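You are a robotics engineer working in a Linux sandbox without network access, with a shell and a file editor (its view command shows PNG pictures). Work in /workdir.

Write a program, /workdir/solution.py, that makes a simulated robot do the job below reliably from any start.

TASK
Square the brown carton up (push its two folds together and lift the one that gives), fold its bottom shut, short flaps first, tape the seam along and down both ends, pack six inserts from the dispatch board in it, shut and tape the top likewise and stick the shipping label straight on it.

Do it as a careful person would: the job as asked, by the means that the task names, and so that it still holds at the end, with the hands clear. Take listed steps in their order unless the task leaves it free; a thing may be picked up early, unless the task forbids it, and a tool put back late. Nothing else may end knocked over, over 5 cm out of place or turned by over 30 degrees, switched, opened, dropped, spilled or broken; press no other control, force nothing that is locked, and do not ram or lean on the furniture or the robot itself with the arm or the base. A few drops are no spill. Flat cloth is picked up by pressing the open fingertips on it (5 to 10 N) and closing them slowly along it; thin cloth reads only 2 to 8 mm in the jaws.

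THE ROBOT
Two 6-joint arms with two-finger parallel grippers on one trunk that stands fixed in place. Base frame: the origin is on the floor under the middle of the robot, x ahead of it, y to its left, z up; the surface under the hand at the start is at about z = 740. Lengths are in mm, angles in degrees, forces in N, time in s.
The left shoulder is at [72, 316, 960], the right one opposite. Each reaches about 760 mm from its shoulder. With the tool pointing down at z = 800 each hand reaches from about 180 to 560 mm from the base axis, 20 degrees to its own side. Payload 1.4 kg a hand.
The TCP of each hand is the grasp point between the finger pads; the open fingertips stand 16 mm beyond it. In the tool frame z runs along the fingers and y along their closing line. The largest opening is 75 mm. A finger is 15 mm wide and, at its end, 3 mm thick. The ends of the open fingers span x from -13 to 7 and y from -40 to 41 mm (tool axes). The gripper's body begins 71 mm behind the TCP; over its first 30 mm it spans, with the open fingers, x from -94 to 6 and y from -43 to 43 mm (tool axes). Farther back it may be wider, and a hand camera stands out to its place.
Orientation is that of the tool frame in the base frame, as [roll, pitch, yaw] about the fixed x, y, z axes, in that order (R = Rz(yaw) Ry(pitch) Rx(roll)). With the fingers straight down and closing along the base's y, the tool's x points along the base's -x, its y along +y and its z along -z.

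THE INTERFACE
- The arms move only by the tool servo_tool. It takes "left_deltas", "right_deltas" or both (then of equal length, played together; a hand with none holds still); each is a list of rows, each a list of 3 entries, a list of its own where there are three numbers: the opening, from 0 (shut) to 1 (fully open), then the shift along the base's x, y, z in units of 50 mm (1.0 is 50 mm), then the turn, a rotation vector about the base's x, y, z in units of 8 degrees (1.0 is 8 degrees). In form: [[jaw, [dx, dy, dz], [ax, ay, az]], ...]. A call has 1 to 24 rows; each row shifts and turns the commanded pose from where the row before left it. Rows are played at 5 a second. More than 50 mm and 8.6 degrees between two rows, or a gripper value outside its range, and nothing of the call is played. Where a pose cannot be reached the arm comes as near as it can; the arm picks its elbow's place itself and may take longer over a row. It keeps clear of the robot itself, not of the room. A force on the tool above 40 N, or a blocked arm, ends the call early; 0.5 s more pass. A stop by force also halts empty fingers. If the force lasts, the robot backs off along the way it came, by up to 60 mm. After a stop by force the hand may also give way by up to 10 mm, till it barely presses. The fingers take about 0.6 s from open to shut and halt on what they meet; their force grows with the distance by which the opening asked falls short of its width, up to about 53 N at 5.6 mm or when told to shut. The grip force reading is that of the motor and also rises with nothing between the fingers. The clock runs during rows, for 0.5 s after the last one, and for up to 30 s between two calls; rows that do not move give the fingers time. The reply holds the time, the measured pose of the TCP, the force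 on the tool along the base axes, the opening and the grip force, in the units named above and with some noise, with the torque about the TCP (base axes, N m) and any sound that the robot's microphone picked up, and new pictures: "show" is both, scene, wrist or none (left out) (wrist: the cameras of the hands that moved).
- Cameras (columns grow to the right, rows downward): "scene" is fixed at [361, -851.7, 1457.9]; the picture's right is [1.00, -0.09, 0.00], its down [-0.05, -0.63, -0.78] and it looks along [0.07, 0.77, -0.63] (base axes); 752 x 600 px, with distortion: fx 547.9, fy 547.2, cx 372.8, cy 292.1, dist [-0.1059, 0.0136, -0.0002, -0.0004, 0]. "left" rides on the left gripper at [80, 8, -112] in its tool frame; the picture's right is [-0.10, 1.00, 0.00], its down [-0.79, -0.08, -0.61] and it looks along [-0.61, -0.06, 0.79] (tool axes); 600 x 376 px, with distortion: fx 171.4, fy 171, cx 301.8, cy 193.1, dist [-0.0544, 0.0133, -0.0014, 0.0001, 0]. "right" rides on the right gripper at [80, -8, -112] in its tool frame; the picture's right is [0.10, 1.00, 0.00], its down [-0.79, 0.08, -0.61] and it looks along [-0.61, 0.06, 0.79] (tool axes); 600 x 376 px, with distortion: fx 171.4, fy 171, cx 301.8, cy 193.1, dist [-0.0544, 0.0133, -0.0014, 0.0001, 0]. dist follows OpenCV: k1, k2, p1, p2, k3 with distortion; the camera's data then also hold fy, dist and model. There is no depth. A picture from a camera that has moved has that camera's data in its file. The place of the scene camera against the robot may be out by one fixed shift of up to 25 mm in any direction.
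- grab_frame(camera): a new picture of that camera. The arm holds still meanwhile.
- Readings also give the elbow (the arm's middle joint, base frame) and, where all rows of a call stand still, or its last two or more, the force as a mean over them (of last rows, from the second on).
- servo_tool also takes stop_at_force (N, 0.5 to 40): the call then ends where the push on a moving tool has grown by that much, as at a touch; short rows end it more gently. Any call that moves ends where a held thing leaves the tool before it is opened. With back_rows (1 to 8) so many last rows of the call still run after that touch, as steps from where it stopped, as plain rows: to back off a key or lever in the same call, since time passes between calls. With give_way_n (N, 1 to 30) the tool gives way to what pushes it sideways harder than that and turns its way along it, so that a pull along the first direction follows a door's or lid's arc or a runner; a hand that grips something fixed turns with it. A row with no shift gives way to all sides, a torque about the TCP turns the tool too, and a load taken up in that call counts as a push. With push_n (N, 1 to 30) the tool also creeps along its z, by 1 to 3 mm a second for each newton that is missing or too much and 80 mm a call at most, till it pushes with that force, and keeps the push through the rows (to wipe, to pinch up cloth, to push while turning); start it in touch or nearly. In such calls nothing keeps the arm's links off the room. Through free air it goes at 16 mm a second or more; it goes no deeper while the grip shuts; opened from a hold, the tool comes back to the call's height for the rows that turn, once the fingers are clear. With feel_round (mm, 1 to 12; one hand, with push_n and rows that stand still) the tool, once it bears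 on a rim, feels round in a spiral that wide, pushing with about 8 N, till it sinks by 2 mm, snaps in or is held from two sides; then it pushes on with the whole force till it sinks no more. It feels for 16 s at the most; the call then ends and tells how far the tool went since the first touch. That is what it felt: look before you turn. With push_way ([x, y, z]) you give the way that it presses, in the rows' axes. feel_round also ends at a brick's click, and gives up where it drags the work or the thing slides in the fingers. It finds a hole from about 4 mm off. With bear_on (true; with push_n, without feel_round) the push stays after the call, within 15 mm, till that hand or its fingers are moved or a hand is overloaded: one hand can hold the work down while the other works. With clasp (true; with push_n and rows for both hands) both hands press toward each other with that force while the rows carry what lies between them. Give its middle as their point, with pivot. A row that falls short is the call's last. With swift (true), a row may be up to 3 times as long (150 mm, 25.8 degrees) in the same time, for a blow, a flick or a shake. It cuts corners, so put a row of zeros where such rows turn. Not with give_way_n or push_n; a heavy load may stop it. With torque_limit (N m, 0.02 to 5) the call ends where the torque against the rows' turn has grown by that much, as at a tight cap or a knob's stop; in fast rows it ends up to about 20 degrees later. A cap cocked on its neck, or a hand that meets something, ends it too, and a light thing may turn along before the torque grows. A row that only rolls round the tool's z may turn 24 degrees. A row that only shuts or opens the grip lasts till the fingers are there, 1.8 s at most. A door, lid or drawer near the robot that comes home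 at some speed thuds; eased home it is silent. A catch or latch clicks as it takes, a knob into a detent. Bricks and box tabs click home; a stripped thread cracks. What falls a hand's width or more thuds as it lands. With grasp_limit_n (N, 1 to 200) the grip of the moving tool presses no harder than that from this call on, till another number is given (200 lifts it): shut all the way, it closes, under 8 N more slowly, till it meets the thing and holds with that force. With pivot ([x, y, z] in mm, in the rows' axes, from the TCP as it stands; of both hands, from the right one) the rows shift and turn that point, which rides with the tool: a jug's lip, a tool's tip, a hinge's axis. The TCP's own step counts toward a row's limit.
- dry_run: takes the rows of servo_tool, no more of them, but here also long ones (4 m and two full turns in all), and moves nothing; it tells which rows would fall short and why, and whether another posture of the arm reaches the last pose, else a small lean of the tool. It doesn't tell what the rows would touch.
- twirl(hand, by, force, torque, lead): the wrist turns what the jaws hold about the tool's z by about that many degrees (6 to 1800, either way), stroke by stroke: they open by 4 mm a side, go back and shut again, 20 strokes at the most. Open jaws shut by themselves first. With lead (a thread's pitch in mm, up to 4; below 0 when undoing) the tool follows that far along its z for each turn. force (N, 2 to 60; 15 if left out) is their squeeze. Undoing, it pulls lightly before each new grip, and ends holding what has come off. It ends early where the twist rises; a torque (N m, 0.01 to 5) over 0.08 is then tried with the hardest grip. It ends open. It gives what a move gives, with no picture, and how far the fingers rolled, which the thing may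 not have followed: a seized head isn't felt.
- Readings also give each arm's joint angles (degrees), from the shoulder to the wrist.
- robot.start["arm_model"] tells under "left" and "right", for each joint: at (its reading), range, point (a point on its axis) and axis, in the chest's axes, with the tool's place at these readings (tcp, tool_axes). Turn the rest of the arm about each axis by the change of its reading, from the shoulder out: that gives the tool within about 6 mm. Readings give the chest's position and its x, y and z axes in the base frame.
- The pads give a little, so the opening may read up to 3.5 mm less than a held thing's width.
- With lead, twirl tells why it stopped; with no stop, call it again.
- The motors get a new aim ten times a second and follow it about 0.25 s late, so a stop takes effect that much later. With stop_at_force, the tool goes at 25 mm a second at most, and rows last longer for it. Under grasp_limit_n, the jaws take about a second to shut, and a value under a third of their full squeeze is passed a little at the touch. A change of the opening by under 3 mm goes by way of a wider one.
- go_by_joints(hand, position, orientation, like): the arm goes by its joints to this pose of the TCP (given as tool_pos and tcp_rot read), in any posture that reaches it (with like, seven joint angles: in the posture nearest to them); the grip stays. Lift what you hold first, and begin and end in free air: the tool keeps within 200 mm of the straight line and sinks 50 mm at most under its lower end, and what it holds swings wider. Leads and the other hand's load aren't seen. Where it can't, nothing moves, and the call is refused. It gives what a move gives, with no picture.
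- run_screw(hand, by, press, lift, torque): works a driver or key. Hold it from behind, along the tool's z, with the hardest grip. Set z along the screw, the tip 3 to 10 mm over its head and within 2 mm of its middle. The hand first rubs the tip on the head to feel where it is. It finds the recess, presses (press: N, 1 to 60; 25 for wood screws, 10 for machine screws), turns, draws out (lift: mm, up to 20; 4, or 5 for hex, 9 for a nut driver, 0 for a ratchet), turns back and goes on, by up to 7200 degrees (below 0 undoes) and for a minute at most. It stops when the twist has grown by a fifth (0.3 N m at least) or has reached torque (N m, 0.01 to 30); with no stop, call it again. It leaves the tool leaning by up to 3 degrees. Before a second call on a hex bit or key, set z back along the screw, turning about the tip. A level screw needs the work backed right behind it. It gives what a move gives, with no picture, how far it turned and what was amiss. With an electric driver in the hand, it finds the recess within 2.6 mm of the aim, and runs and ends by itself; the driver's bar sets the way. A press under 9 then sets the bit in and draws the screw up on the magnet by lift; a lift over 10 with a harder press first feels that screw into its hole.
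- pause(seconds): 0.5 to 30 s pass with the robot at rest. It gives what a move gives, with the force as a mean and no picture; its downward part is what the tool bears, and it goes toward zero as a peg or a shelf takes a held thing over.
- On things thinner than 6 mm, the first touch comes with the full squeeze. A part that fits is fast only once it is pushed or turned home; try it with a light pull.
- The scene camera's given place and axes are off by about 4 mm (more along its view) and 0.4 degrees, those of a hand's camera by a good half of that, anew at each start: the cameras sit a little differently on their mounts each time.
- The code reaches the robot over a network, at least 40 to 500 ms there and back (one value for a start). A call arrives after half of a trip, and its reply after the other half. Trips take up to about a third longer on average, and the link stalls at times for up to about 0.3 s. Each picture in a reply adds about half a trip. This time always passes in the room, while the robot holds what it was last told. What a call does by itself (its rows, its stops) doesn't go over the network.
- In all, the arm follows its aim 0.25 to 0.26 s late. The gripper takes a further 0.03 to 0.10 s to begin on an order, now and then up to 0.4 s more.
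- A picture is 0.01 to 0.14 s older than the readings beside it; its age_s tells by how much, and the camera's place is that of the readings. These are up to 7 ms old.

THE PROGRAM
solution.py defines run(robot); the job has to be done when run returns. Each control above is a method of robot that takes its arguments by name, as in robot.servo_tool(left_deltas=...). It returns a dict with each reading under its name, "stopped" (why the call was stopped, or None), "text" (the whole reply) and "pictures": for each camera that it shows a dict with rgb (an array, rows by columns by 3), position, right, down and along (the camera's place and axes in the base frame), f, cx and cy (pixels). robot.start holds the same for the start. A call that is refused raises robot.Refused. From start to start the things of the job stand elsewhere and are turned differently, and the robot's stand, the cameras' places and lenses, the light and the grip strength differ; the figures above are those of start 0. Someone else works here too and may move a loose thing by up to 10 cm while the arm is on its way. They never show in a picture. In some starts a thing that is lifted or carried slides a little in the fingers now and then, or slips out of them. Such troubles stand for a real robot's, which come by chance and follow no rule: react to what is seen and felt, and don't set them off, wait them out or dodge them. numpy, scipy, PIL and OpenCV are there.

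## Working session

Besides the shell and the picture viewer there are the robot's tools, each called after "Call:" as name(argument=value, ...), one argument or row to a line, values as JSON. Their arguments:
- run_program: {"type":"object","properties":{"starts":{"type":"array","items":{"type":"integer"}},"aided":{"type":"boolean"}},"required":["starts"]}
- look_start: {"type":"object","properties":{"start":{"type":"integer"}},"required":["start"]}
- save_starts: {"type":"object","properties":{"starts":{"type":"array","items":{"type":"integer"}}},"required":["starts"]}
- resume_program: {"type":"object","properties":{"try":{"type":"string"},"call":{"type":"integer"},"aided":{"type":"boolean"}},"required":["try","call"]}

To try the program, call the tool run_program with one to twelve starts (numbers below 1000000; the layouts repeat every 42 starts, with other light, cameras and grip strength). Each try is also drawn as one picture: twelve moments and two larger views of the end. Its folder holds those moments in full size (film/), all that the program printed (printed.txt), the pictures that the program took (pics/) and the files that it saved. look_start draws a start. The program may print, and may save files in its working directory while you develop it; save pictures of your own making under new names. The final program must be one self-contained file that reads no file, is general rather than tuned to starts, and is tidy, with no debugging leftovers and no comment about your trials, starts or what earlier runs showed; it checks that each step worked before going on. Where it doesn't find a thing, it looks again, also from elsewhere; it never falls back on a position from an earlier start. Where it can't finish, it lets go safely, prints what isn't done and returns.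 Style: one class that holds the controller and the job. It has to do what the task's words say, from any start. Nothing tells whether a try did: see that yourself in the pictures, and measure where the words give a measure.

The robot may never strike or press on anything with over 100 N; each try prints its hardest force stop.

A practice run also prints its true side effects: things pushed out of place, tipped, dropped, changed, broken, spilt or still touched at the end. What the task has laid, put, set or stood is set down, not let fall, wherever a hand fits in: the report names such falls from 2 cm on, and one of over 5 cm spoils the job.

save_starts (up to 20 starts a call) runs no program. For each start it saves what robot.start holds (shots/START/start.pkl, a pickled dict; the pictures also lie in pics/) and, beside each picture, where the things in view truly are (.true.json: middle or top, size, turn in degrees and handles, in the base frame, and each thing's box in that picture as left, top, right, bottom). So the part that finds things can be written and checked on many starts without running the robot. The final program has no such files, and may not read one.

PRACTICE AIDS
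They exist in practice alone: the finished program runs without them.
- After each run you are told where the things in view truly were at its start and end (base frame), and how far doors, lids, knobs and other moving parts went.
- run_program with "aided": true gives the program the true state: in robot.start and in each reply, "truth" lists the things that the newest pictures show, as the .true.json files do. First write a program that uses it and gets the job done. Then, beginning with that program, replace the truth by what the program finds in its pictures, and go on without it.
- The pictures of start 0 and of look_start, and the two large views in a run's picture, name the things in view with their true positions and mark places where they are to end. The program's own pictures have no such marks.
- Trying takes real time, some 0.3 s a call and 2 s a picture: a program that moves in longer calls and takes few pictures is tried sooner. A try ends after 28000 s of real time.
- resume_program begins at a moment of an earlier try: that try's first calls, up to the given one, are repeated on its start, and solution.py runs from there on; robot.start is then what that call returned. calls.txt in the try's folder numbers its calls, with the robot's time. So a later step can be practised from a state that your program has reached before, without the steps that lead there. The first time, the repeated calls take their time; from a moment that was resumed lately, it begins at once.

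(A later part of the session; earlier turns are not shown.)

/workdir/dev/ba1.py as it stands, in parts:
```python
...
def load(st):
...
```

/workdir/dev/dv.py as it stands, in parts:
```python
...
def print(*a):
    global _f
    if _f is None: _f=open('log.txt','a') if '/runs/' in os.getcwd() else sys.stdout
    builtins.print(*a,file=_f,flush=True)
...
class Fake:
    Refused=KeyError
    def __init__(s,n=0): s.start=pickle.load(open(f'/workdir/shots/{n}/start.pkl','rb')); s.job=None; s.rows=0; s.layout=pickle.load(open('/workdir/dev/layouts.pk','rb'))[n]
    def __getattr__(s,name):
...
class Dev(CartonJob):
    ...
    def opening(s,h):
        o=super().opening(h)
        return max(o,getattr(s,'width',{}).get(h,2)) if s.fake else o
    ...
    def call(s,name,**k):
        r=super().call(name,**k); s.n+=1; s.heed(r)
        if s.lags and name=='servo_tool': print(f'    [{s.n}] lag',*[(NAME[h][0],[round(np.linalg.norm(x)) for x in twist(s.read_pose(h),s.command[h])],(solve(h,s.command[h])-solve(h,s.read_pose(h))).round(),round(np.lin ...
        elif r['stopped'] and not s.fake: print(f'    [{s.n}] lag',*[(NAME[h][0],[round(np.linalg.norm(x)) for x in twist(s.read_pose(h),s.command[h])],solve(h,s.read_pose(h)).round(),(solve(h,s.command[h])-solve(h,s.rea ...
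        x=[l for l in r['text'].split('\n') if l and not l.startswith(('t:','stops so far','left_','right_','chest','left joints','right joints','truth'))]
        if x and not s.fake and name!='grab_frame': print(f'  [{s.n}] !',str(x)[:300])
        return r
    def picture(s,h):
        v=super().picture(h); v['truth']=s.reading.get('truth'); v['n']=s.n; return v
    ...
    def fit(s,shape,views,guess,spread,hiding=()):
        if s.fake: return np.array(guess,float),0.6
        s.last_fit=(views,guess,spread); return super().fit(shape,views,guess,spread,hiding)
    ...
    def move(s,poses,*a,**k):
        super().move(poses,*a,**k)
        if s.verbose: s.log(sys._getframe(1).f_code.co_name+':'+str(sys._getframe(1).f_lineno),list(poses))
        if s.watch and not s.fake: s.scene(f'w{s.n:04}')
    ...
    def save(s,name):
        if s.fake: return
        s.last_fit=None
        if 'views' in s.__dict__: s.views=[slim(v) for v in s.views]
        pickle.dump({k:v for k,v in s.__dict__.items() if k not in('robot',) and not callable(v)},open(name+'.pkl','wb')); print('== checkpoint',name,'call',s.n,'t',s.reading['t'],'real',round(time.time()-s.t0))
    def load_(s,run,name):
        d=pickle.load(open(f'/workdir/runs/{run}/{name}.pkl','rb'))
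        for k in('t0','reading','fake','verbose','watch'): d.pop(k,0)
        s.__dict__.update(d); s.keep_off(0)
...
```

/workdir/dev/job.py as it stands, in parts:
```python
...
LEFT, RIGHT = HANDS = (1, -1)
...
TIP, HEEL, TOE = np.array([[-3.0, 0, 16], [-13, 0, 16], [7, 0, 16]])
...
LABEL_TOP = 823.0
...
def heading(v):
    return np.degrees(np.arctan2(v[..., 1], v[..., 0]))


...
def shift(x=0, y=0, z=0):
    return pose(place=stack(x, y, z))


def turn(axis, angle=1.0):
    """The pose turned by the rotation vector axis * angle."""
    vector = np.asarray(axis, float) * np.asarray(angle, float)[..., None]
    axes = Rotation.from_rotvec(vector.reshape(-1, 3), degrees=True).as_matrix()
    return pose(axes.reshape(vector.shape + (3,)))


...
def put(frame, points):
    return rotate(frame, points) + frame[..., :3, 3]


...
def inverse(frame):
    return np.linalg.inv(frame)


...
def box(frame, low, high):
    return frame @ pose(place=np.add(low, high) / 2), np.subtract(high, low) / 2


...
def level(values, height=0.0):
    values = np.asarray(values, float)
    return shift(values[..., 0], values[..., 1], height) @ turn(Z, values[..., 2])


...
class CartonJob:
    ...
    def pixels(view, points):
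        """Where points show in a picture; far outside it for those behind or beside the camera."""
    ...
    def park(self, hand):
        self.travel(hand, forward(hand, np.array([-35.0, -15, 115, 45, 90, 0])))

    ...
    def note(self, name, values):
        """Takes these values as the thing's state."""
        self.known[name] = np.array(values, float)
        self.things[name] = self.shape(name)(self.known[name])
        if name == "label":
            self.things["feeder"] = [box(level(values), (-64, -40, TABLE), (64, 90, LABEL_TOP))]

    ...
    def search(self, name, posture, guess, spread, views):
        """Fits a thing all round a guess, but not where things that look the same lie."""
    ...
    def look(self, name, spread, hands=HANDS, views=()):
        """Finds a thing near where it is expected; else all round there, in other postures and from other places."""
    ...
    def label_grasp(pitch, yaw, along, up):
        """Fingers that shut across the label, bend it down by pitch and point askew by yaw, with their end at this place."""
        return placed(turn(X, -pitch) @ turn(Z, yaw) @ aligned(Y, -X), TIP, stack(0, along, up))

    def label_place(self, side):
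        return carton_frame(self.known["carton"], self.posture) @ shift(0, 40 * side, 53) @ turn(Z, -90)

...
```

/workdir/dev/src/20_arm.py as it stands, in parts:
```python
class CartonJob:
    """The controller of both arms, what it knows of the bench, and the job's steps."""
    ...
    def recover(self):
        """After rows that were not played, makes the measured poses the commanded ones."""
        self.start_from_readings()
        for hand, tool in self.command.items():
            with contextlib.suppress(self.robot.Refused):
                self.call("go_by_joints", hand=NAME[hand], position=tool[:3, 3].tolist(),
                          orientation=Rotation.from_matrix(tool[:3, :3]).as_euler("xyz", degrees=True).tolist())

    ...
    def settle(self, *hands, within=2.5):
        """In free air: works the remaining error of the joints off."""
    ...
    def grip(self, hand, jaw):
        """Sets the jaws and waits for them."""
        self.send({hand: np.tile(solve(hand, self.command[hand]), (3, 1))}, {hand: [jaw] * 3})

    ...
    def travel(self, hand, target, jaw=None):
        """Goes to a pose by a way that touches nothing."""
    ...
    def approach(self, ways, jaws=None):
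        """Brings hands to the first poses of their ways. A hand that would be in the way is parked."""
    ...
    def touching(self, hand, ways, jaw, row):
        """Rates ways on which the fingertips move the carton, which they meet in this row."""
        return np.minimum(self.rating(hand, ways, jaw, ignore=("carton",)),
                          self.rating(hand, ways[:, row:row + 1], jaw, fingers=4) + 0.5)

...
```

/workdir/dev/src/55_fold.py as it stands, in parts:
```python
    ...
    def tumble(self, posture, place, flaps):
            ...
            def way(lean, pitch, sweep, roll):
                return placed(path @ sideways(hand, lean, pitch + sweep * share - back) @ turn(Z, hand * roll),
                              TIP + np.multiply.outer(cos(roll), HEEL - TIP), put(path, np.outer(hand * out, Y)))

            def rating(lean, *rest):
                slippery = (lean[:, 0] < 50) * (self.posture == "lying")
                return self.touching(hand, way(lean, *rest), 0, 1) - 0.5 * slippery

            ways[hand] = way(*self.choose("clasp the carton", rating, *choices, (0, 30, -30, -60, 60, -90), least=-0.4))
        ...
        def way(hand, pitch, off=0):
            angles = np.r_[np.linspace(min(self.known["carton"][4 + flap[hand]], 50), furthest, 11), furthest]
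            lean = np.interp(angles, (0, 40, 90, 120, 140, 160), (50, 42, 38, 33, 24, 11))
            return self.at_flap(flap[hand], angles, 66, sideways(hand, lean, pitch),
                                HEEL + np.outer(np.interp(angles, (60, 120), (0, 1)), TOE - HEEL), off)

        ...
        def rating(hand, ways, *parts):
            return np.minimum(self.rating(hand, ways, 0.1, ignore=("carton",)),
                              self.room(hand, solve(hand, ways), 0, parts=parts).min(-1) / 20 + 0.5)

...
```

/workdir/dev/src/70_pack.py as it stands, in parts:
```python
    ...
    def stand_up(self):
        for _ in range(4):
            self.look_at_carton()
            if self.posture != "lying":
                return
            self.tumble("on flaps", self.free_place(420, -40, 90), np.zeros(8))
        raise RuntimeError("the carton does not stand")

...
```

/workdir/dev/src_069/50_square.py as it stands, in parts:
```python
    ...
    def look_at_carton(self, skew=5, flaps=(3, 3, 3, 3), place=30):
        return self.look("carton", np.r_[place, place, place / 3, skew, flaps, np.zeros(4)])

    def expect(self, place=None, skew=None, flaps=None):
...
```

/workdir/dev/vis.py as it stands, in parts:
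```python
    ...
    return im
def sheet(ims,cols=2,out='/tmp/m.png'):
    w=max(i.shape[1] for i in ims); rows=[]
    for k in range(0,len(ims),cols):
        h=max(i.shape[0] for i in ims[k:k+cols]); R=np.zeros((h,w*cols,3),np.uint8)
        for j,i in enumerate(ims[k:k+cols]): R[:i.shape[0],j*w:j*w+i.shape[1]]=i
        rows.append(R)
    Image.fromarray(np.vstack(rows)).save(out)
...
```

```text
truly, at the start (base frame, mm): brown carton middle [502.0, 26.0, 742.0], turned -85.0 degrees; insert middle [640.0, 289.0, 765.0], turned -139.0 degrees; brown carton inside top [458.0, 22.0, 828.0], turned -85.0 degrees; insert middle [505.0, 442.0, 765.0], turned -138.0 degrees; insert middle [579.0, 234.0, 765.0], turned -138.0 degrees; insert middle [572.0, 365.0, 765.0], turned -138.0 degrees; insert middle [511.0, 311.0, 765.0], turned -136.0 degrees; insert middle [443.0, 387.0, 765.0], turned -141.0 degrees; shipping label middle [602.0, -478.0, 823.0], turned -89.0 degrees; brown carton front bottom flap middle [409.0, 18.0, 742.0], turned to 0.0 degrees (shut 90.0, open 0.0); brown carton left bottom flap middle [409.0, 53.0, 749.0], turned to 0.0 degrees (shut 90.0, open 0.0); brown carton back bottom flap middle [424.0, -151.0, 752.0], turned to 0.0 degrees (shut 90.0, open 0.0); brown carton right bottom flap middle [431.0, -186.0, 745.0], turned to -0.0 degrees (shut 90.0, open 0.0); brown carton left wall middle [499.0, 61.0, 749.0], turned to 2.0 degrees (shut 90.0, open 0.0); brown carton back wall middle [518.0, -143.0, 752.0], turned to 178.0 degrees (shut 90.0, open 0.0); brown carton right wall middle [521.0, -178.0, 745.0], turned to 2.0 degrees (shut 90.0, open 0.0)
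truly, at the end (base frame, mm): brown carton middle [343.0, -3.0, 876.0], turned -87.0 degrees; insert middle [640.0, 289.0, 765.0], turned -139.0 degrees; brown carton inside top [429.0, 1.0, 921.0], turned -87.0 degrees; insert middle [505.0, 442.0, 765.0], turned -138.0 degrees; insert middle [579.0, 234.0, 765.0], turned -138.0 degrees; insert middle [572.0, 365.0, 765.0], turned -138.0 degrees; shipping label middle [602.0, -478.0, 823.0], turned -89.0 degrees; brown carton left wall middle [421.0, 96.0, 876.0], turned to 71.9 degrees (shut 90.0, open 0.0); brown carton right wall middle [433.0, -147.0, 876.0], turned to 71.9 degrees (shut 90.0, open 0.0); brown carton right bottom flap middle [432.0, -147.0, 966.0], turned to -0.0 degrees (shut 90.0, open 0.0); brown carton left bottom flap middle [421.0, 95.0, 966.0], turned to 1.4 degrees (shut 90.0, open 0.0); brown carton left top flap middle [421.0, 95.0, 787.0], turned to 1.1 degrees (shut 90.0, open 0.0); brown carton right top flap middle [432.0, -147.0, 787.0], turned to -0.0 degrees (shut 90.0, open 0.0); brown carton back wall middle [511.0, -47.0, 876.0], turned to 108.1 degrees (shut 90.0, open 0.0); brown carton back bottom flap middle [511.0, -47.0, 970.0], turned to 0.0 degrees (shut 90.0, open 0.0); brown carton front bottom flap middle [343.0, -3.0, 970.0], turned to 0.1 degrees (shut 90.0, open 0.0)
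truly, parts that move: brown carton front bottom flap turns from 90 (shut) to 0 (open) degrees: 0 at the start, 0 to 0.1 on the way, 0.1 at the end; brown carton left bottom flap turns from 90 (shut) to 0 (open) degrees: 0 at the start, 0 to 2.6 on the way, 1.4 at the end; brown carton back bottom flap turns from 90 (shut) to 0 (open) degrees: 0 at the start, 0 to 0 on the way, 0 at the end; brown carton right bottom flap turns from 90 (shut) to 0 (open) degrees: -0 at the start, -0 to -0 on the way, -0 at the end; brown carton left wall turns from 90 (shut) to 0 (open) degrees: 2 at the start, 2 to 135 on the way, 71.9 at the end; brown carton back wall turns from 90 (shut) to 0 (open) degrees: 178 at the start, 45 to 178 on the way, 108.1 at the end; brown carton right wall turns from 90 (shut) to 0 (open) degrees: 2 at the start, 2 to 135 on the way, 71.9 at the end; brown carton left top flap turns from 90 (shut) to 0 (open) degrees: 0 at the start, 0 to 2.4 on the way, 1.1 at the end

start 141: the program ran to its end; ended at 165 s after 73 calls; force stops 0; side effects: none; picture: runs/071_start141/film.png
truly, at the start (base frame, mm): brown carton middle [362.0, 133.0, 742.0], turned -84.0 degrees; insert middle [293.0, 395.0, 765.0], turned -28.0 degrees; brown carton inside top [318.0, 128.0, 828.0], turned -84.0 degrees; insert middle [465.0, 532.0, 765.0], turned -28.0 degrees; insert middle [393.0, 573.0, 765.0], turned -30.0 degrees; insert middle [365.0, 354.0, 765.0], turned -31.0 degrees; insert middle [343.0, 484.0, 765.0], turned -29.0 degrees; insert middle [415.0, 443.0, 765.0], turned -27.0 degrees; shipping label middle [439.0, -393.0, 823.0], turned -82.0 degrees; brown carton back bottom flap middle [287.0, -46.0, 752.0],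 turned to 0.0 degrees (shut 90.0, open 0.0); brown carton front bottom flap middle [269.0, 123.0, 742.0], turned to 0.0 degrees (shut 90.0, open 0.0); brown carton back wall middle [380.0, -36.0, 752.0], turned to 178.0 degrees (shut 90.0, open 0.0); brown carton left bottom flap middle [269.0, 158.0, 749.0], turned to 0.0 degrees (shut 90.0, open 0.0); brown carton left wall middle [358.0, 168.0, 749.0], turned to 2.0 degrees (shut 90.0, open 0.0); brown carton back top flap middle [473.0, -26.0, 752.0], turned to 0.0 degrees (shut 90.0, open 0.0); brown carton front top flap middle [455.0, 143.0, 742.0], turned to 0.0 degrees (shut 90.0, open 0.0)
truly, at the end (base frame, mm): brown carton middle [344.0, -23.0, 876.0], turned -91.0 degrees; insert middle [293.0, 395.0, 765.0], turned -28.0 degrees; brown carton inside top [431.0, -24.0, 921.0], turned -91.0 degrees; insert middle [465.0, 532.0, 765.0], turned -28.0 degrees; insert middle [393.0, 573.0, 765.0], turned -30.0 degrees; insert middle [365.0, 354.0, 765.0], turned -31.0 degrees; insert middle [343.0, 484.0, 765.0], turned -29.0 degrees; insert middle [415.0, 443.0, 765.0], turned -27.0 degrees; shipping label middle [439.0, -393.0, 823.0], turned -82.0 degrees; brown carton right wall middle [429.0, -145.0, 876.0], turned to 90.8 degrees (shut 90.0, open 0.0); brown carton right bottom flap middle [429.0, -145.0, 966.0], turned to -0.0 degrees (shut 90.0, open 0.0); brown carton left wall middle [433.0, 99.0, 876.0], turned to 90.8 degrees (shut 90.0, open 0.0); brown carton left bottom flap middle [433.0, 99.0, 966.0], turned to 0.0 degrees (shut 90.0, open 0.0); brown carton right top flap middle [429.0, -145.0, 787.0], turned to -0.0 degrees (shut 90.0, open 0.0); brown carton left top flap middle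 [433.0, 99.0, 787.0], turned to 0.7 degrees (shut 90.0, open 0.0); blue tape gun middle [378.0, -261.0, 777.0], turned 10.0 degrees
truly, parts that move: brown carton back bottom flap turns from 90 (shut) to 0 (open) degrees: 0 at the start, 0 to 0 on the way, 0 at the end; brown carton front bottom flap turns from 90 (shut) to 0 (open) degrees: 0 at the start, 0 to 0.2 on the way, 0.2 at the end; brown carton back wall turns from 90 (shut) to 0 (open) degrees: 178 at the start, 45 to 178 on the way, 89 at the end; brown carton left bottom flap turns from 90 (shut) to 0 (open) degrees: 0 at the start, 0 to 0 on the way, 0 at the end; brown carton left wall turns from 90 (shut) to 0 (open) degrees: 2 at the start, 2 to 135 on the way, 90.8 at the end; brown carton back top flap turns from 90 (shut) to 0 (open) degrees: 0 at the start, 0 to 0 on the way, 0 at the end; brown carton front top flap turns from 90 (shut) to 0 (open) degrees: 0 at the start, 0 to 0.3 on the way, 0.3 at the end; brown carton left top flap turns from 90 (shut) to 0 (open) degrees: 0 at the start, 0 to 0.7 on the way, 0.7 at the end

start 128: the program ran to its end; ended at 191 s after 95 calls; force stops 1, the hardest at 40 N; side effects: none; picture: runs/071_start128/film.png
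truly, at the start (base frame, mm): brown carton middle [338.0, -74.0, 742.0], turned -91.0 degrees; insert middle [540.0, 169.0, 765.0], turned 21.0 degrees; brown carton inside top [294.0, -73.0, 828.0], turned -91.0 degrees; insert middle [464.0, 137.0, 765.0], turned 24.0 degrees; insert middle [424.0, 230.0, 765.0], turned 23.0 degrees; insert middle [383.0, 324.0, 765.0], turned 22.0 degrees; insert middle [499.0, 263.0, 765.0], turned 25.0 degrees; insert middle [459.0, 357.0, 765.0], turned 24.0 degrees; shipping label middle [443.0, -583.0, 823.0], turned -91.0 degrees; brown carton left bottom flap middle [249.0, -37.0, 749.0], turned to 0.0 degrees (shut 90.0, open 0.0); brown carton front bottom flap middle [245.0, -72.0, 742.0], turned to 0.0 degrees (shut 90.0, open 0.0); brown carton left wall middle [339.0, -39.0, 749.0], turned to 2.0 degrees (shut 90.0, open 0.0); brown carton left top flap middle [429.0, -41.0, 749.0], turned to 0.0 degrees (shut 90.0, open 0.0); brown carton front top flap middle [432.0, -76.0, 742.0], turned to 0.0 degrees (shut 90.0, open 0.0); brown carton back bottom flap middle [241.0, -242.0, 752.0], turned to 0.0 degrees (shut 90.0, open 0.0); brown carton back wall middle [335.0, -244.0, 752.0], turned to 178.0 degrees (shut 90.0, open 0.0)
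truly, at the end (base frame, mm): brown carton middle [374.0, -80.0, 876.0], turned -93.0 degrees; insert middle [540.0, 169.0, 765.0], turned 21.0 degrees; insert middle [464.0, 137.0, 765.0], turned 24.0 degrees; insert middle [424.0, 230.0, 765.0], turned 23.0 degrees; insert middle [383.0, 324.0, 765.0], turned 22.0 degrees; insert middle [499.0, 263.0, 765.0], turned 25.0 degrees; insert middle [459.0, 357.0, 765.0], turned 24.0 degrees; shipping label middle [443.0, -583.0, 823.0], turned -91.0 degrees; brown carton right bottom flap middle [455.0, -205.0, 966.0], turned to 0.1 degrees (shut 90.0, open 0.0); brown carton left wall middle [468.0, 38.0, 876.0], turned to 90.9 degrees (shut 90.0, open 0.0); brown carton right wall middle [455.0, -205.0, 876.0], turned to 90.9 degrees (shut 90.0, open 0.0); brown carton left bottom flap middle [468.0, 38.0, 966.0], turned to 0.2 degrees (shut 90.0, open 0.0); brown carton left top flap middle [468.0, 37.0, 787.0], turned to 1.0 degrees (shut 90.0, open 0.0); brown carton right top flap middle [455.0, -205.0, 787.0], turned to 0.1 degrees (shut 90.0, open 0.0); brown carton front bottom flap middle [375.0, -80.0, 970.0], turned to 0.9 degrees (shut 90.0, open 0.0); brown carton back bottom flap middle [548.0, -87.0, 970.0], turned to -0.0 degrees (shut 90.0, open 0.0)
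truly, parts that move: brown carton left bottom flap turns from 90 (shut) to 0 (open) degrees: 0 at the start, 0 to 0.2 on the way, 0.2 at the end; brown carton front bottom flap turns from 90 (shut) to 0 (open) degrees: 0 at the start, 0 to 0.9 on the way, 0.9 at the end; brown carton left wall turns from 90 (shut) to 0 (open) degrees: 2 at the start, 2 to 135 on the way, 90.9 at the end; brown carton left top flap turns from 90 (shut) to 0 (open) degrees: 0 at the start, 0 to 2.5 on the way, 1 at the end; brown carton front top flap turns from 90 (shut) to 0 (open) degrees: 0 at the start, 0 to 0.3 on the way, 0.3 at the end; brown carton back bottom flap turns from 90 (shut) to 0 (open) degrees: 0 at the start, 0 to 0 on the way, -0 at the end; brown carton back wall turns from 90 (shut) to 0 (open) degrees: 178 at the start, 45 to 178 on the way, 87.8 at the end; brown carton right wall turns from 90 (shut) to 0 (open) degrees: 2 at the start, 2 to 135 on the way, 90.9 at the end
```

```bash
cd /workdir; for s in 122 96 91 86 87 144 153 156 159 167 141 128; do echo "== $s $(grep -h 'choose clasp' runs/071_start$s/log.txt | cut -c27- | tr '\n' ' ') $(grep -h '^Trying' runs/071_start$s/log.txt | cut -c1-150)"; grep -h "^T0[23]" runs/071_start$s/log.txt | sed 's/tip\[[^]]*\]//g' | cut -c1-150; done; sed -n 1,200p runs/071_start128/log.txt | grep -B6 -A3 "force on\|40 N\|stopped" | cut -c1-220 | head -30
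```

```text
== 122  [55. 42. 60.  0.] 0.98  [ 55.  42.  45. -90.] 1.02  
T02 tilt 103 | l  e[ 1. -1.  3.] rel[ 8.  4. 22.] | r  e[-1. -2. -7.] rel[13. -1. 33.] [88, 88]
T03 tilt 90 | l  e[ 2. -0. -5.] rel[ 3.  3. 23.] | r  e[ 1. -1. -6.] rel[ 7. -2. 32.] [88, 88]
== 96  [55. 42. 60.  0.] 1.0  [ 55.  54.  45. -90.] 0.83  
T02 tilt 92 | l  e[ 4. -3.  5.] rel[ 2.  5. 19.] | r  e[-2. -1. -6.] rel[ 2. -2. 34.] [86, 86]
T03 tilt 88 | l  e[-3. -1. -3.] rel[ 2.  3. 19.] | r  e[-6.  0. -7.] rel[ 1. -4. 31.] [86, 86]
== 91  [55. 42. 60.  0.] 1.01  [ 55.  42.  45. -90.] 1.03  
T02 tilt 75 | l  e[-1. -3.  6.] rel[-10.   4.  23.] | r  e[ 1. -2. -6.] rel[-6. -3. 39.] [91, 91]
T03 tilt 85 | l  e[-12.  -2.  -9.] rel[-4.  2. 23.] | r  e[-12.  -2. -18.] rel[ 0. -3. 40.] [92, 92]
== 86  [55. 42. 60.  0.] 1.03  [ 62.  42.  45. -90.] 0.99  
T02 tilt 80 | l  e[-0. -3.  4.] rel[-5.  5. 24.] | r  e[-1. -5. -9.] rel[-2.  1. 32.] [89, 89]
T03 tilt 87 | l  e[ -9.  -1. -10.] rel[-1.  2. 24.] | r  e[ -2.  -3. -11.] rel[ 2. -2. 34.] [92, 92]
== 87  [55. 42. 60.  0.] 0.98  [ 55.  42.  45. -90.] 0.93  
T02 tilt 93 | l  e[3. 0. 2.] rel[ 6.  4. 31.] | r  e[ 3. -3.  0.] rel[ 3.  1. 33.] [89, 89]
T03 tilt 90 | l  e[ -0.   4. -11.] rel[ 6.  2. 29.] | r  e[-1. -0. -6.] rel[ 2.  0. 32.] [88, 88]
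== 144  [55. 42. 60.  0.] 1.05  [ 55.  42.  45. -60.] 1.02  
T02 tilt 103 | l  e[ 4. -0.  1.] rel[ 9.  4. 27.] | r  e[-4. -3. -6.] rel[15. -1. 33.] [92, 92]
T03 tilt 90 | l  e[ 4.  3. -9.] rel[ 2.  2. 27.] | r  e[-6. -0. -9.] rel[ 7. -2. 32.] [92, 92]
== 153  [55. 42. 60.  0.] 1.02  [ 55.  30.  60. -90.] 1.01  
T02 tilt 83 | l  e[-2. -0.  5.] rel[-4.  1. 26.] | r  e[-4. -3.  0.] rel[-1. -2. 38.] [89, 89]
T03 tilt 90 | l  e[-9. -0. -8.] rel[ 1. -0. 26.] | r  e[-12.  -3. -12.] rel[ 3. -2. 38.] [91, 91]
== 156  [55. 42. 60.  0.] 1.04  [ 55.  30.  60. -90.] 1.02  
T02 tilt 85 | l  e[2. 3. 2.] rel[-1.  3. 24.] | r  e[-3. -0. -0.] rel[ 1.  0. 35.] [88, 88]
T03 tilt 90 | l  e[ 0.  2. -7.] rel[ 3.  2. 25.] | r  e[-2. -2. -7.] rel[ 6.  0. 33.] [89, 89]
== 159  [55. 42. 60.  0.] 1.03  [ 55.  30.  60. -90.] 0.98  Trying to square: the arm was stopped: stopped in row 3 (right hand): the arm was blocked (hand on something outside); the commanded pose is now the m
T02 tilt 100 | l  e[-1. -5.  5.] rel[10.  1. 28.] | r  e[15. -5.  5.] rel[ 5. -6. 51.] [86, 86]
T03 tilt 90 | l  e[-13. -11.  -7.] rel[ 7.  3. 24.] | r  e[ 20. -13. -18.] rel[ 0. -2. 44.] [89, 89]
== 167  [55. 42. 60.  0.] 1.04  [ 55.  42.  60. -60.] 1.0  
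T02 tilt 110 | l  e[0. 1. 3.] rel[12.  4. 24.] | r  e[-0. -2. -4.] rel[ 8. -1. 41.] [75, 75]
T03 tilt 90 | l  e[-2.  2. -8.] rel[ 4.  2. 26.] | r  e[  5.  -4. -10.] rel[-7.  1. 34.] [72, 72]
== 141  [55. 42. 60.  0.] 1.02  [ 62.  42.  60. -90.] 0.91  
T02 tilt 82 | l  e[ 1. -3. -1.] rel[-10.   2.  31.] | r  e[ 0. -3.  2.] rel[-0. -3. 38.] [92, 92]
T03 tilt 90 | l  e[ -2.   0. -14.] rel[-3.  2. 32.] | r  e[ -6.  -1. -11.] rel[ 7. -3. 37.] [91, 91]
== 128  [55. 42. 60.  0.] 1.02  [ 55.  42.  45. -90.] 1.02  
T02 tilt 74 | l  e[-3. -5.  3.] rel[-6.  4. 21.] | r  e[ 0. -5. -9.] rel[-3. -3. 34.] [91, 91]
T03 tilt 79 | l  e[ -9.  -2. -13.] rel[-4.  2. 21.] | r  e[ -4.  -3. -17.] rel[ 1. -4. 33.] [92, 92]
   look carton [ 376.  -216.5   88.4   56.8    0.     0.     0.     0.     0.     0.     0.     0. ] 0.36
   look wide carton None [ 375.9 -216.3   88.4   56.8    0.     0.     0.     0.     0.     0.     0.     0. ] 0.35
      true [ 374.7 -213.4  814.    88.4] bW=125 lW=55 rW=55 tilt False
   choose stop the edge [ 55.   0. -20.] 1.06
   choose bend the carton [  0. -20.] 1.03
    [122] lag ('l', [18, 1], array([ 31.,  48., 120., -38.,  50.,  31.]), array([ 2.,  2., -1., -1.,  2.,  2.]), 10) ('r', [18, 1], array([-30.,  15., 112.,  51.,  52., -30.]), array([ 3., -2.,  2., -3., -1.,  3.]), 10)
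  [122] ! ['stopped in row 9 (left hand): the force on the tool passed its limit at 40 N (the readings are from after the stop); the commanded pose is now the measured one']
   look carton [ 374.7 -194.3   87.6   90.6    0.     0.     0.     0.     0.     0.     0.     0. ] 0.37
      true [ 372.1 -190.5  829.    87.5] bW=89 lW=91 rW=91 tilt 0
   look carton [ 374.7 -194.1   87.4   91.3   -0.2    0.3   -0.5    2.7    0.     0.     0.     0. ] 0.42
```

```bash
cd /workdir; for r in 068_start96 068_start122 068_start87 069_start159 068_start86; do echo "== $r"; awk '/Done: stand it up/{f=1} /Done: fold its bottom shut/{exit} f&&/look carton|look wide|Trying|choose drag|true \[/{print}' runs/$r/log.txt | cut -c1-130 | sed 's/  */ /g' | head -12; done
```

```text
== 068_start96
 look carton [383. -39. 81. 100.4 7. 0.1 2.1 -2.2 0. 0. 0. 0. ] 0.47
 true [384.5 -37.9 876. 82. ] bW=79 lW=101 rW=101 tilt 90
 choose drag 1 [ 0. 35. 50. 180.] 1.03
 look carton [417.7 -46.7 90. 95.4 2.2 3. 2.8 2.5 0. 0. 0. 0. ] 0.4
 true [419. -40.9 876. 90.2] lW=90 rW=90 tilt 90
 look carton [418.1 -42.2 89. 92.4 1.4 86.6 1.2 91.6 0. 0. 0. 0. ] 0.51
 true [420.5 -41.4 876. 89.1] bW=88 lB=86 lW=92 rB=90 rW=92 tilt 90
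 choose drag 1 [ 0. 35. 50. 180.] 1.05
 look carton [431.4 -33.3 156.8 87.6 2.1 87.1 8. 91.7 0. 0. 0. 0. ] 0.48
 true [ 429.5 -34.9 876. -205.8] bW=92 lB=85 lW=88 rB=90 tilt 90
 look carton [433.2 -40.7 153.3 88.3 -4.5 87.9 50.8 91.3 0. 0. 0. 0. ] 0.5
 true [433. -41.9 876. 154. ] bB=47 bW=92 fT=2 lB=86 lW=88 rB=90 rW=88 tilt 90
== 068_start122
 look carton [352. -43.6 71.9 99.5 2.7 1.4 -0.4 -0.1 0. 0. 0. 0. ] 0.45
 true [352. -43.7 876. 71.7] bW=80 lW=100 rW=100 tilt 90
 choose drag -1 [ 0. -35. -38. 0.] 1.04
 look carton [406.1 -77. 89.4 94.5 2.2 -4.9 -1.5 3.8 0. 0. 0. 0. ] 0.31
 look wide carton on flaps [406.6 -80.3 90.1 94. 3. -5.7 -0.9 6.9 0. 0. 0. 0. ] 0.32
 look carton [411.6 -61.2 89.2 94.5 -0.3 -0.8 1.6 -5.2 0. 0. 0. 0. ] 0.31
 look wide carton on flaps [410.8 -62.7 89.3 94. 0.6 3.2 0.7 -2.9 0. 0. 0. 0. ] 0.32
 true [409.7 -68.8 876. 89.2] bW=94 lW=86 rW=86 tilt 90
 look carton [409.3 -63.8 88.4 89. 0.9 92.4 -1.3 88.2 0. 0. 0. 0. ] 0.47
 true [408.2 -62.3 876. 88. ] bW=91 lB=93 lW=89 rB=88 rW=89 tilt 90
 choose drag 1 [ 0. 35. 50. 180.] 1.05
 look carton [408.1 -97. 146.5 87.1 -2.1 91.8 -1. 89.6 0. 0. 0. 0. ] 0.46
== 068_start87
 look carton [402.2 -42.7 93.3 82. 2. -2.3 1.8 0.6 0. 0. 0. 0. ] 0.49
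 true [401. -40.4 876. 93. ] bW=98 lW=82 rW=82 tilt 90
 look carton [402.8 -41.6 93.2 87. 0.9 88.5 1. 90. 0. 0. 0. 0. ] 0.5
 true [403. -42.4 876. 93.5] bW=92 lB=87 lW=88 rB=88 rW=88 tilt 90
 choose drag 1 [ 0. 35. 50. 180.] 1.05
 look carton [424.8 -37.5 155.1 87.4 -2.6 80.5 1.9 89.5 0. 0. 0. 0. ] 0.46
 true [ 422.1 -38.7 876. -207.5] bW=92 lB=87 lW=88 rB=88 tilt 90
 look carton [426.4 -43. 152.3 88.8 -4.8 75.6 61.2 82.8 0. 0. 0. 0. ] 0.47
 true [426.5 -44.2 876. 152.4] bB=48 bW=92 lB=90 lW=88 rB=90 rW=88 tilt 90
 look carton [431. -45.7 152.3 87.8 -1.2 75.6 57.9 85.5 0. 0. 0. 0. ] 0.43
 true [426.5 -44.2 876. 152.4] bB=48 bW=92 lB=90 lW=88 rB=90 rW=88 tilt 90
 look carton [434.5 -41.5 152.7 86.6 46.1 90. 58. 90.7 0. 0. 0. 0. ] 0.5
== 069_start159
 look carton [403.9 -38.7 90.7 80.9 -0.4 -16.1 3.5 -2.1 0. 0. 0. 0. ] 0.39
 true [402.3 -37.8 876. 90.7] bW=98 lW=82 rW=82 tilt 90
 look carton [402.2 -35.3 90.6 85.9 -1.5 90.4 -0.7 92.5 0. 0. 0. 0. ] 0.49
 true [402.3 -37.8 876. 90.7] bW=92 lB=88 lW=88 rB=91 rW=88 tilt 90
 choose drag 1 [ 0. 35. 50. 180.] 1.04
 look carton [422.2 -35.5 158.2 87.7 -3.2 86.8 -0.2 92.5 0. 0. 0. 0. ] 0.5
 true [ 419.8 -37.2 876. -204.7] bW=92 lB=88 lW=88 rB=91 tilt 90
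 look carton [423.2 -43.3 154.7 89. -3.2 90. 50.7 91.9 0. 0. 0. 0. ] 0.51
 true [ 423.4 -45.7 876. -207.2] bB=48 bW=92 fT=2 lB=90 lW=88 rB=91 tilt 90
 look carton [425.4 -46.8 156. 88.3 0.5 89.4 44.1 92.5 0. 0. 0. 0. ] 0.55
 true [ 423.4 -45.7 876. -207.2] bB=48 bW=92 fT=2 lB=90 lW=88 rB=91 tilt 90
 look carton [427.7 -49.8 155.9 87.1 48. 91.6 58.3 89.1 0. 0. 0. 0. ] 0.55
== 068_start86
 look carton [405.2 -84.8 83. 99.9 4.4 -0.6 -2.1 1. 0. 0. 0. 0. ] 0.48
 true [406.6 -81.5 876. 84. ] bW=82 lW=98 rW=98 tilt 90
 choose drag 1 [ 0. 35. 50. 180.] 1.05
 look carton [392.3 -98.3 84. 95.3 2.6 -3.6 -3. 0.3 0. 0. 0. 0. ] 0.42
 true [392.4 -91.4 876. 83.7] bW=91 lW=89 rW=89 tilt 90
 look carton [393.9 -97.9 81.8 90.3 1.2 87.1 -1.3 85.7 0. 0. 0. 0. ] 0.48
 true [395. -95.3 876. 82.1] bW=90 lB=88 lW=90 rB=87 rW=90 tilt 90
 choose drag 1 [ 0. 35. 50. 180.] 1.05
 look carton [424.9 -94.8 145.5 87.2 -2.9 89.2 -0.6 86.4 0. 0. 0. 0. ] 0.49
 true [ 421.5 -94.6 876. -217.4] bW=92 lB=88 lW=88 rB=87 tilt 90
 true [ 420.2 -102.2 876. 144.2] bB=35 bW=92 fT=6 lB=87 lW=88 rB=89 rW=88 tilt 90
Trying to fold its bottom shut: the hand cannot follow its way.
```

```bash
cd /workdir; cat > /tmp/e2.py <<'E'
import sys; sys.path.insert(0,'/tmp'); from ed import *
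sub('55_fold.py','''            def rating(lean, *rest):
                slippery = (lean[:, 0] < 50) * (self.posture == "lying")
                return self.touching(hand, way(lean, *rest), 0, 1) - 0.5 * slippery
''','''            def rating(lean, pitch, sweep, roll):
                slippery = (0.5 * (lean < 50) + 0.25 * (roll % 90 > 0))[:, 0] * (self.posture == "lying")
                return self.touching(hand, way(lean, pitch, sweep, roll), 0, 1) - slippery
''')
sub('50_square.py','''        return self.look("carton", np.r_[place, place, place / 3, skew, flaps, np.zeros(4)])
''','''        spring = 0 if self.posture == "lying" else max(abs(self.known["carton"][3] - 90) - 2, 0)
        return self.look("carton", np.r_[place, place, place / 3, skew + spring, flaps, np.zeros(4)])
''')
sub('70_pack.py','''            self.look_at_carton()
            if self.posture != "lying":''','''            self.look_at_carton(skew=20)
            if self.posture != "lying":''')
E
python3 /tmp/e2.py; bash dev/build; grep -l "" runs/06[89]_start*/s12.pkl | while read f; do d=$(dirname $f); echo -n "$(basename $d):$(awk '/Done: take the label/{f=1} /Done: stick it on/{exit} f&&/look carton/{n++} END{print n}' $d/log.txt) "; done; echo; ls runs/069_start144/look* | tail -4; ls runs/069_start139/look* | tail -3; cat dev/src/30_cam.py | head -75
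```

```text
068_start101:1 068_start106:1 068_start87:1 068_start88:1 068_start91:1 068_start92:1 068_start94:1 069_start128:3 069_start139:2 069_start141:1 069_start144:2 069_start146:1 069_start150:1 069_start159:1 069_start162:1 069_start165:1 
runs/069_start144/look0865.pk
runs/069_start144/look0868.pk
runs/069_start144/look0883.pk
runs/069_start144/look0910.pk
runs/069_start139/look0814.pk
runs/069_start139/look0828.pk
runs/069_start139/look0855.pk

    # ---------------------------------------------------------------- cameras

    def picture(self, hand):
        """A picture, with what is needed to place its camera."""
        view = dict(self.call("grab_frame", camera=NAME[hand])["pictures"][NAME[hand]])
        camera = pose(place=view["position"]) @ aligned(view["along"], view["right"])
        joints = self.joints(hand, camera @ inverse(nominal_mount(hand)))
        view.update(hand=hand, joints=joints - self.offset[hand],
                    pose=forward(hand, joints) @ self.mount[hand])
        own = np.column_stack(self.balls(hand, joints, self.opening(hand) / 75, laden=False))
        other = np.column_stack(self.balls(-hand, self.joints(-hand), self.opening(-hand) / 75))
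        slide = np.array([(-4, y, -66, 15) for y in np.linspace(-1, 1, 7) * (22 + 0.45 * self.opening(hand))])
        slide[:, :3] = put(forward(hand, joints), slide[:, :3])
        own = np.vstack([slide, own[np.linalg.norm(own[:, :3] - view["pose"][:3, 3], axis=1) > 72]])
        view["clear"] = self.unhidden(view, np.vstack([own + [0, 0, 0, 2], other + [0, 0, 0, 5]]))
        return view

    @staticmethod
    def pixels(view, points):
        """Where points show in a picture; far outside it for those behind or beside the camera."""
        world = inverse(view["pose"]).astype(np.float32)
        x, y, depth = world[:3, :3] @ points.reshape(-1, 3).T.astype(np.float32) + world[:3, 3:]
        depth = np.maximum(depth, 1e-3)
        x, y = (x / depth).clip(-5, 5), (y / depth).clip(-5, 5)
        k1, k2, p1, p2, k3, fx, fy, cx, cy = map(float, [*view["dist"], *(view[k] for k in ("f", "fy", "cx", "cy"))])
        r2 = np.minimum(x * x + y * y, 6)
        gain = 1 + r2 * (k1 + r2 * (k2 + r2 * k3)) + 2 * (p1 * y + p2 * x)
        return np.stack([fx * (x * gain + p2 * r2) + cx, fy * (y * gain + p1 * r2) + cy],
                        -1).reshape(points.shape[:-1] + (2,))

    @staticmethod
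    def sample(image, pixels):
        flat = pixels.reshape(-1, pixels.shape[-2], 2).astype(np.float32)
        out = cv2.remap(image, flat, None, cv2.INTER_LINEAR)
        return out.reshape(pixels.shape[:-1] + image.shape[2:])

    def unhidden(self, view, balls):
        """Mask of the picture that these balls leave free."""
        mask = np.ones(view["rgb"].shape[:2], np.uint8)
        ring = stack(cos(np.arange(0, 360, 30)), sin(np.arange(0, 360, 30)), 0)
        for centre, radius in zip(balls[:, :3], balls[:, 3]):
            sight = centre - view["pose"][:3, 3]
            rim = centre + 1.1 * radius * rotate(aligned(sight, (0.3, 0.5, 0.8)), ring)
            rim = rim[unit(rim - view["pose"][:3, 3]) @ view["pose"][:3, 2] > 0.2]
            if len(rim) > 2:
                cv2.fillConvexPoly(mask, cv2.convexHull(self.pixels(view, rim).astype(np.int32)), 0)
        return mask

    def masked(self, view, balls):
        """The picture without what these balls cover."""
        return {**{key: part for key, part in view.items() if key != "edges"},
                "clear": view["clear"] & self.unhidden(view, np.reshape(balls, (-1, 4)))}

    @staticmethod
    def grid(height, pitch):
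        """Points of a level map of the bench, ahead at the top and the left at the left."""
        return stack(np.arange(860, 140, -pitch)[:, None], np.arange(760, -760, -pitch), height)

    def from_above(self, view, points):
        """The picture laid onto a map's points, and how well it shows each."""
        pixels = self.pixels(view, points)
        sight = points - view["pose"][:3, 3]
        steep = -unit(sight)[..., 2]
        worth = self.sample(view["clear"], pixels) * (steep > 0.4) * steep ** 3
        return self.sample(view["rgb"], pixels), worth * 300 / max(sight[0, 0, 2] * -1, 200)

    def viewpoints(self, hand, target, distances, slopes, bearings=(0, 360), count=1500):
        """Joint angles with a free arm and the target in the camera's open view."""
        slope, bearing, roll, distance, off = self.random.uniform(
            *np.transpose([slopes, bearings, (0, 360), distances, (8, 22)]), (count, 5)).T
        back = stack(cos(slope) * cos(bearing), cos(slope) * sin(bearing), sin(slope))
        tools = aligned(-back, stack(cos(roll), sin(roll), 0)) @ turn(Y, off)
        joints = solve(hand, placed(tools, self.mount[hand][:3, 3], target + distance[:, None] * back))
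        joints = joints[self.slack(hand, joints) > 6]
```

```bash
cd /workdir; ls runs/069_start128/look* | tail -3; cat > /tmp/h3.py <<'E'
import sys,glob; sys.path.insert(0,'/workdir/dev')
from dv import *
from PIL import Image
ims=[]
for r in('069_start144','069_start139','069_start128'):
    c=Dev(Fake(0)); c.load_(r,'s11'); c.fake=False
    f=sorted(glob.glob(f'runs/{r}/look*.pk'))[-2]; L=pickle.load(open(f,'rb')); V=L['views']
    c.note('carton',L['got'])
    tool=V[0]['pose']@inverse(c.mount[RIGHT])
    yaw,side,first,last=c.label_hold
    flat=tool@inverse(c.label_grasp(0,yaw,0,0))   # label frame at the finger's end
    print(r,[v['hand'] for v in V],c.label_hold, 'heading in place frame', heading((inverse(c.label_place(side))@flat)[:3,1])-90)
    def sheet(v):
        return [box(flat@turn(Z,v[...,2])@shift(v[...,0],v[...,1])@turn(X,v[...,3])@turn(Y,v[...,4])@shift(z=v[...,5]),(-38,-16,-.5),(38,98,.5))]
    for v in V[1:]:
      for sp in ((12,18,14,18,0,0),(12,18,14,18,5,5),(12,18,14,18,10,8)):
        val,found=CartonJob.fit(c,sheet,[v],np.array([0,5,0,-8,0,0.]),sp)
        M=sheet(val)[0][0]
        print('   ',val,round(found,2),'heading',round(heading((inverse(c.label_place(side))@M)[:3,1])-90,1), round(heading((inverse(c.label_place(side))@M)[:3,0]),1))
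      im=v['rgb'].copy(); P=c.pixels(v,put(M,np.array([(-38,-57,0),(38,-57,0),(38,57,0),(-38,57,0.)])))
      im=cv2.resize(im,None,fx=3,fy=3); cv2.polylines(im,[((P+.5)*3).astype(np.int32)],True,(255,0,0),1); m=(P.mean(0)*3).astype(int).clip((250,250),(1550,878)); ims.append(im[m[1]-250:m[1]+250,m[0]-250:m[0]+250])
Image.fromarray(np.hstack(ims)).save('/tmp/m.png')
E
python3 /tmp/h3.py
```

```text
runs/069_start128/look0893.pk
runs/069_start128/look0909.pk
runs/069_start128/look0937.pk
069_start144 [-1, 1] (np.float64(-42.0), np.float64(1.0), np.float64(40.0), np.float64(45.0)) heading in place frame 0.40154757201085545
    [11.9 10.1  7.4  6.1  0.   0. ] 0.24 heading 9.2 6.0
    [ 12.   16.3   1.1 -18.1   2.9   3.4] 0.25 heading 2.5 -1.4
    [ 9.9  8.7  7.5 -1.4 10.  -2.2] 0.36 heading 10.4 -0.6
069_start139 [-1, 1] (np.float64(-42.0), np.float64(1.0), np.float64(40.0), np.float64(45.0)) heading in place frame -0.20427385775366247
    [ 4.7 11.1 -4.7 -7.   0.   0. ] 0.22 heading -7.1 -3.8
    [10.8 22.5 -9.4 -6.4  2.7 -1.8] 0.2 heading -13.6 -9.3
    [ 12.   13.4  -7.3  -5.8 -10.    6.1] 0.23 heading -10.6 1.5
069_start128 [-1, 1, 1] (np.float64(-42.0), np.float64(1.0), np.float64(40.0), np.float64(45.0)) heading in place frame -0.8247354471316726
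    [ 0.6 -4.4  1.   8.8  0.   0. ] 0.3 heading 0.3 -0.1
    [ 0.9 -4.4  3.3 -0.9  4.9  2.1] 0.39 heading 3.5 -1.7
    [-0.1 -5.5 -0.5  7.1  8.4 -1.5] 0.4 heading -1.4 -5.9
    [ 5.2 -3.6  0.1 -1.7  0.   0. ] 0.29 heading -0.7 -0.9
    [ 4.7 -1.5  1.1 -5.3 -1.3  5. ] 0.34 heading 0.8 0.8
    [ 5.3 -3.7  2.4  1.4 -7.5  0.5] 0.34 heading 2.2 5.5
```

View /tmp/m.png

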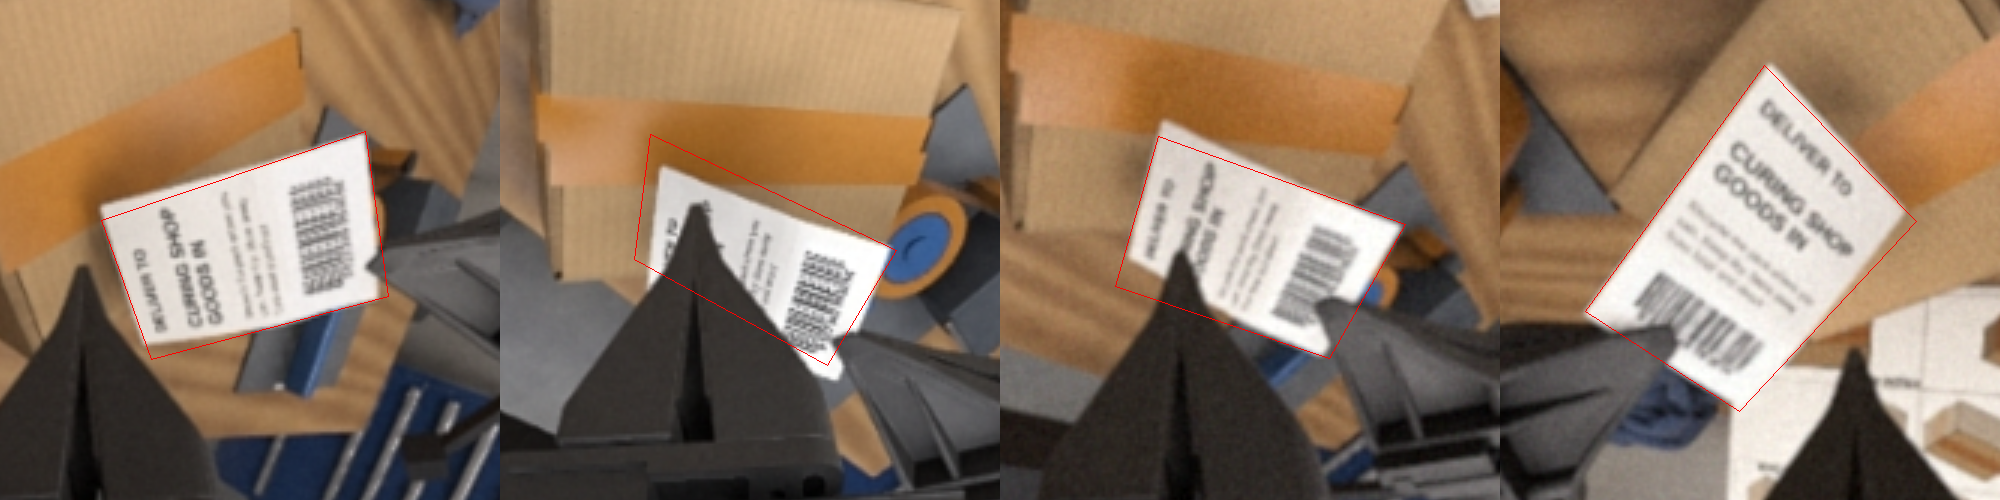

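```bash
cd /workdir; cp solution.py dev/stub_tumble.py; cat > solution.py <<'E'
import sys; sys.path.insert(0,'/workdir/dev')
from dv import *
cv2.setNumThreads(1)
@guarded
def run(c):
    n=re.search(r'start(\d+)',os.getcwd())[1]
    c.load_(('068' if int(n)<126 else '069')+'_start'+n,'s01'); c.recover()
    for h in sorted(HANDS,key=lambda h:h*c.tool(h)[1,3]): c.park(h)
    yaw,pitch=(-32,45) if n in('141','146') else (-42,38)
    def taking():
        return level(c.known["label"], LABEL_TOP) @ c.label_grasp(pitch, yaw, -41 - np.array([45, 26, 0, 25, 35]), np.array([42, 18, 0, 18, 90]))
    def at(tag): print('L',tag,put(inverse(level(c.known['label'],LABEL_TOP)),put(c.tool(RIGHT),TIP)).round(1),round(c.opening(RIGHT),1))
    def true(tag):
        r=c.call('grab_frame',camera='right'); T=[t for t in r['truth'] if t['name']=='shipping label']
        if T: print('L true',tag,put(inverse(c.tool(RIGHT)@inverse(c.label_grasp(0,yaw,-41,0))),put(c.gauge,np.array(T[0]['centre'],float))).round(1))
    for _ in range(2):
        c.approach({RIGHT: taking()[:3]}, {RIGHT: 0.55}); c.look("label", (10, 10, 4), (RIGHT,), [c.picture(RIGHT)])
    P=taking()
    for v in('old','slow','slowpush'):
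        c.move({RIGHT:P[1]},step=10); c.settle(RIGHT,within=1.5); c.move({RIGHT:P[2]},step=8); at(v+' open')
        if v=='old': c.grip(RIGHT,0)
        elif v=='slow': c.move({RIGHT:P[[2]*7]},jaws={RIGHT:0}); c.grip(RIGHT,0)
        else: c.move({RIGHT:P[[2]*7]},{RIGHT:2*P[2,:3,2]},jaws={RIGHT:0}); c.grip(RIGHT,0)
        at(v+' shut')
        if v!='slowpush': c.grip(RIGHT,.55); c.move({RIGHT:P[1]},step=10); c.move({RIGHT:P[0]},step=10)
    c.move({RIGHT:P[3]},step=8); at('peel'); c.move({RIGHT:P[4]},step=8); at('off'); true('off')
    c.travel(RIGHT,shift(0,60,60)@P[4]); true('moved'); c.travel(RIGHT,P[4]); true('back')
E
```

```text
(no output)
```

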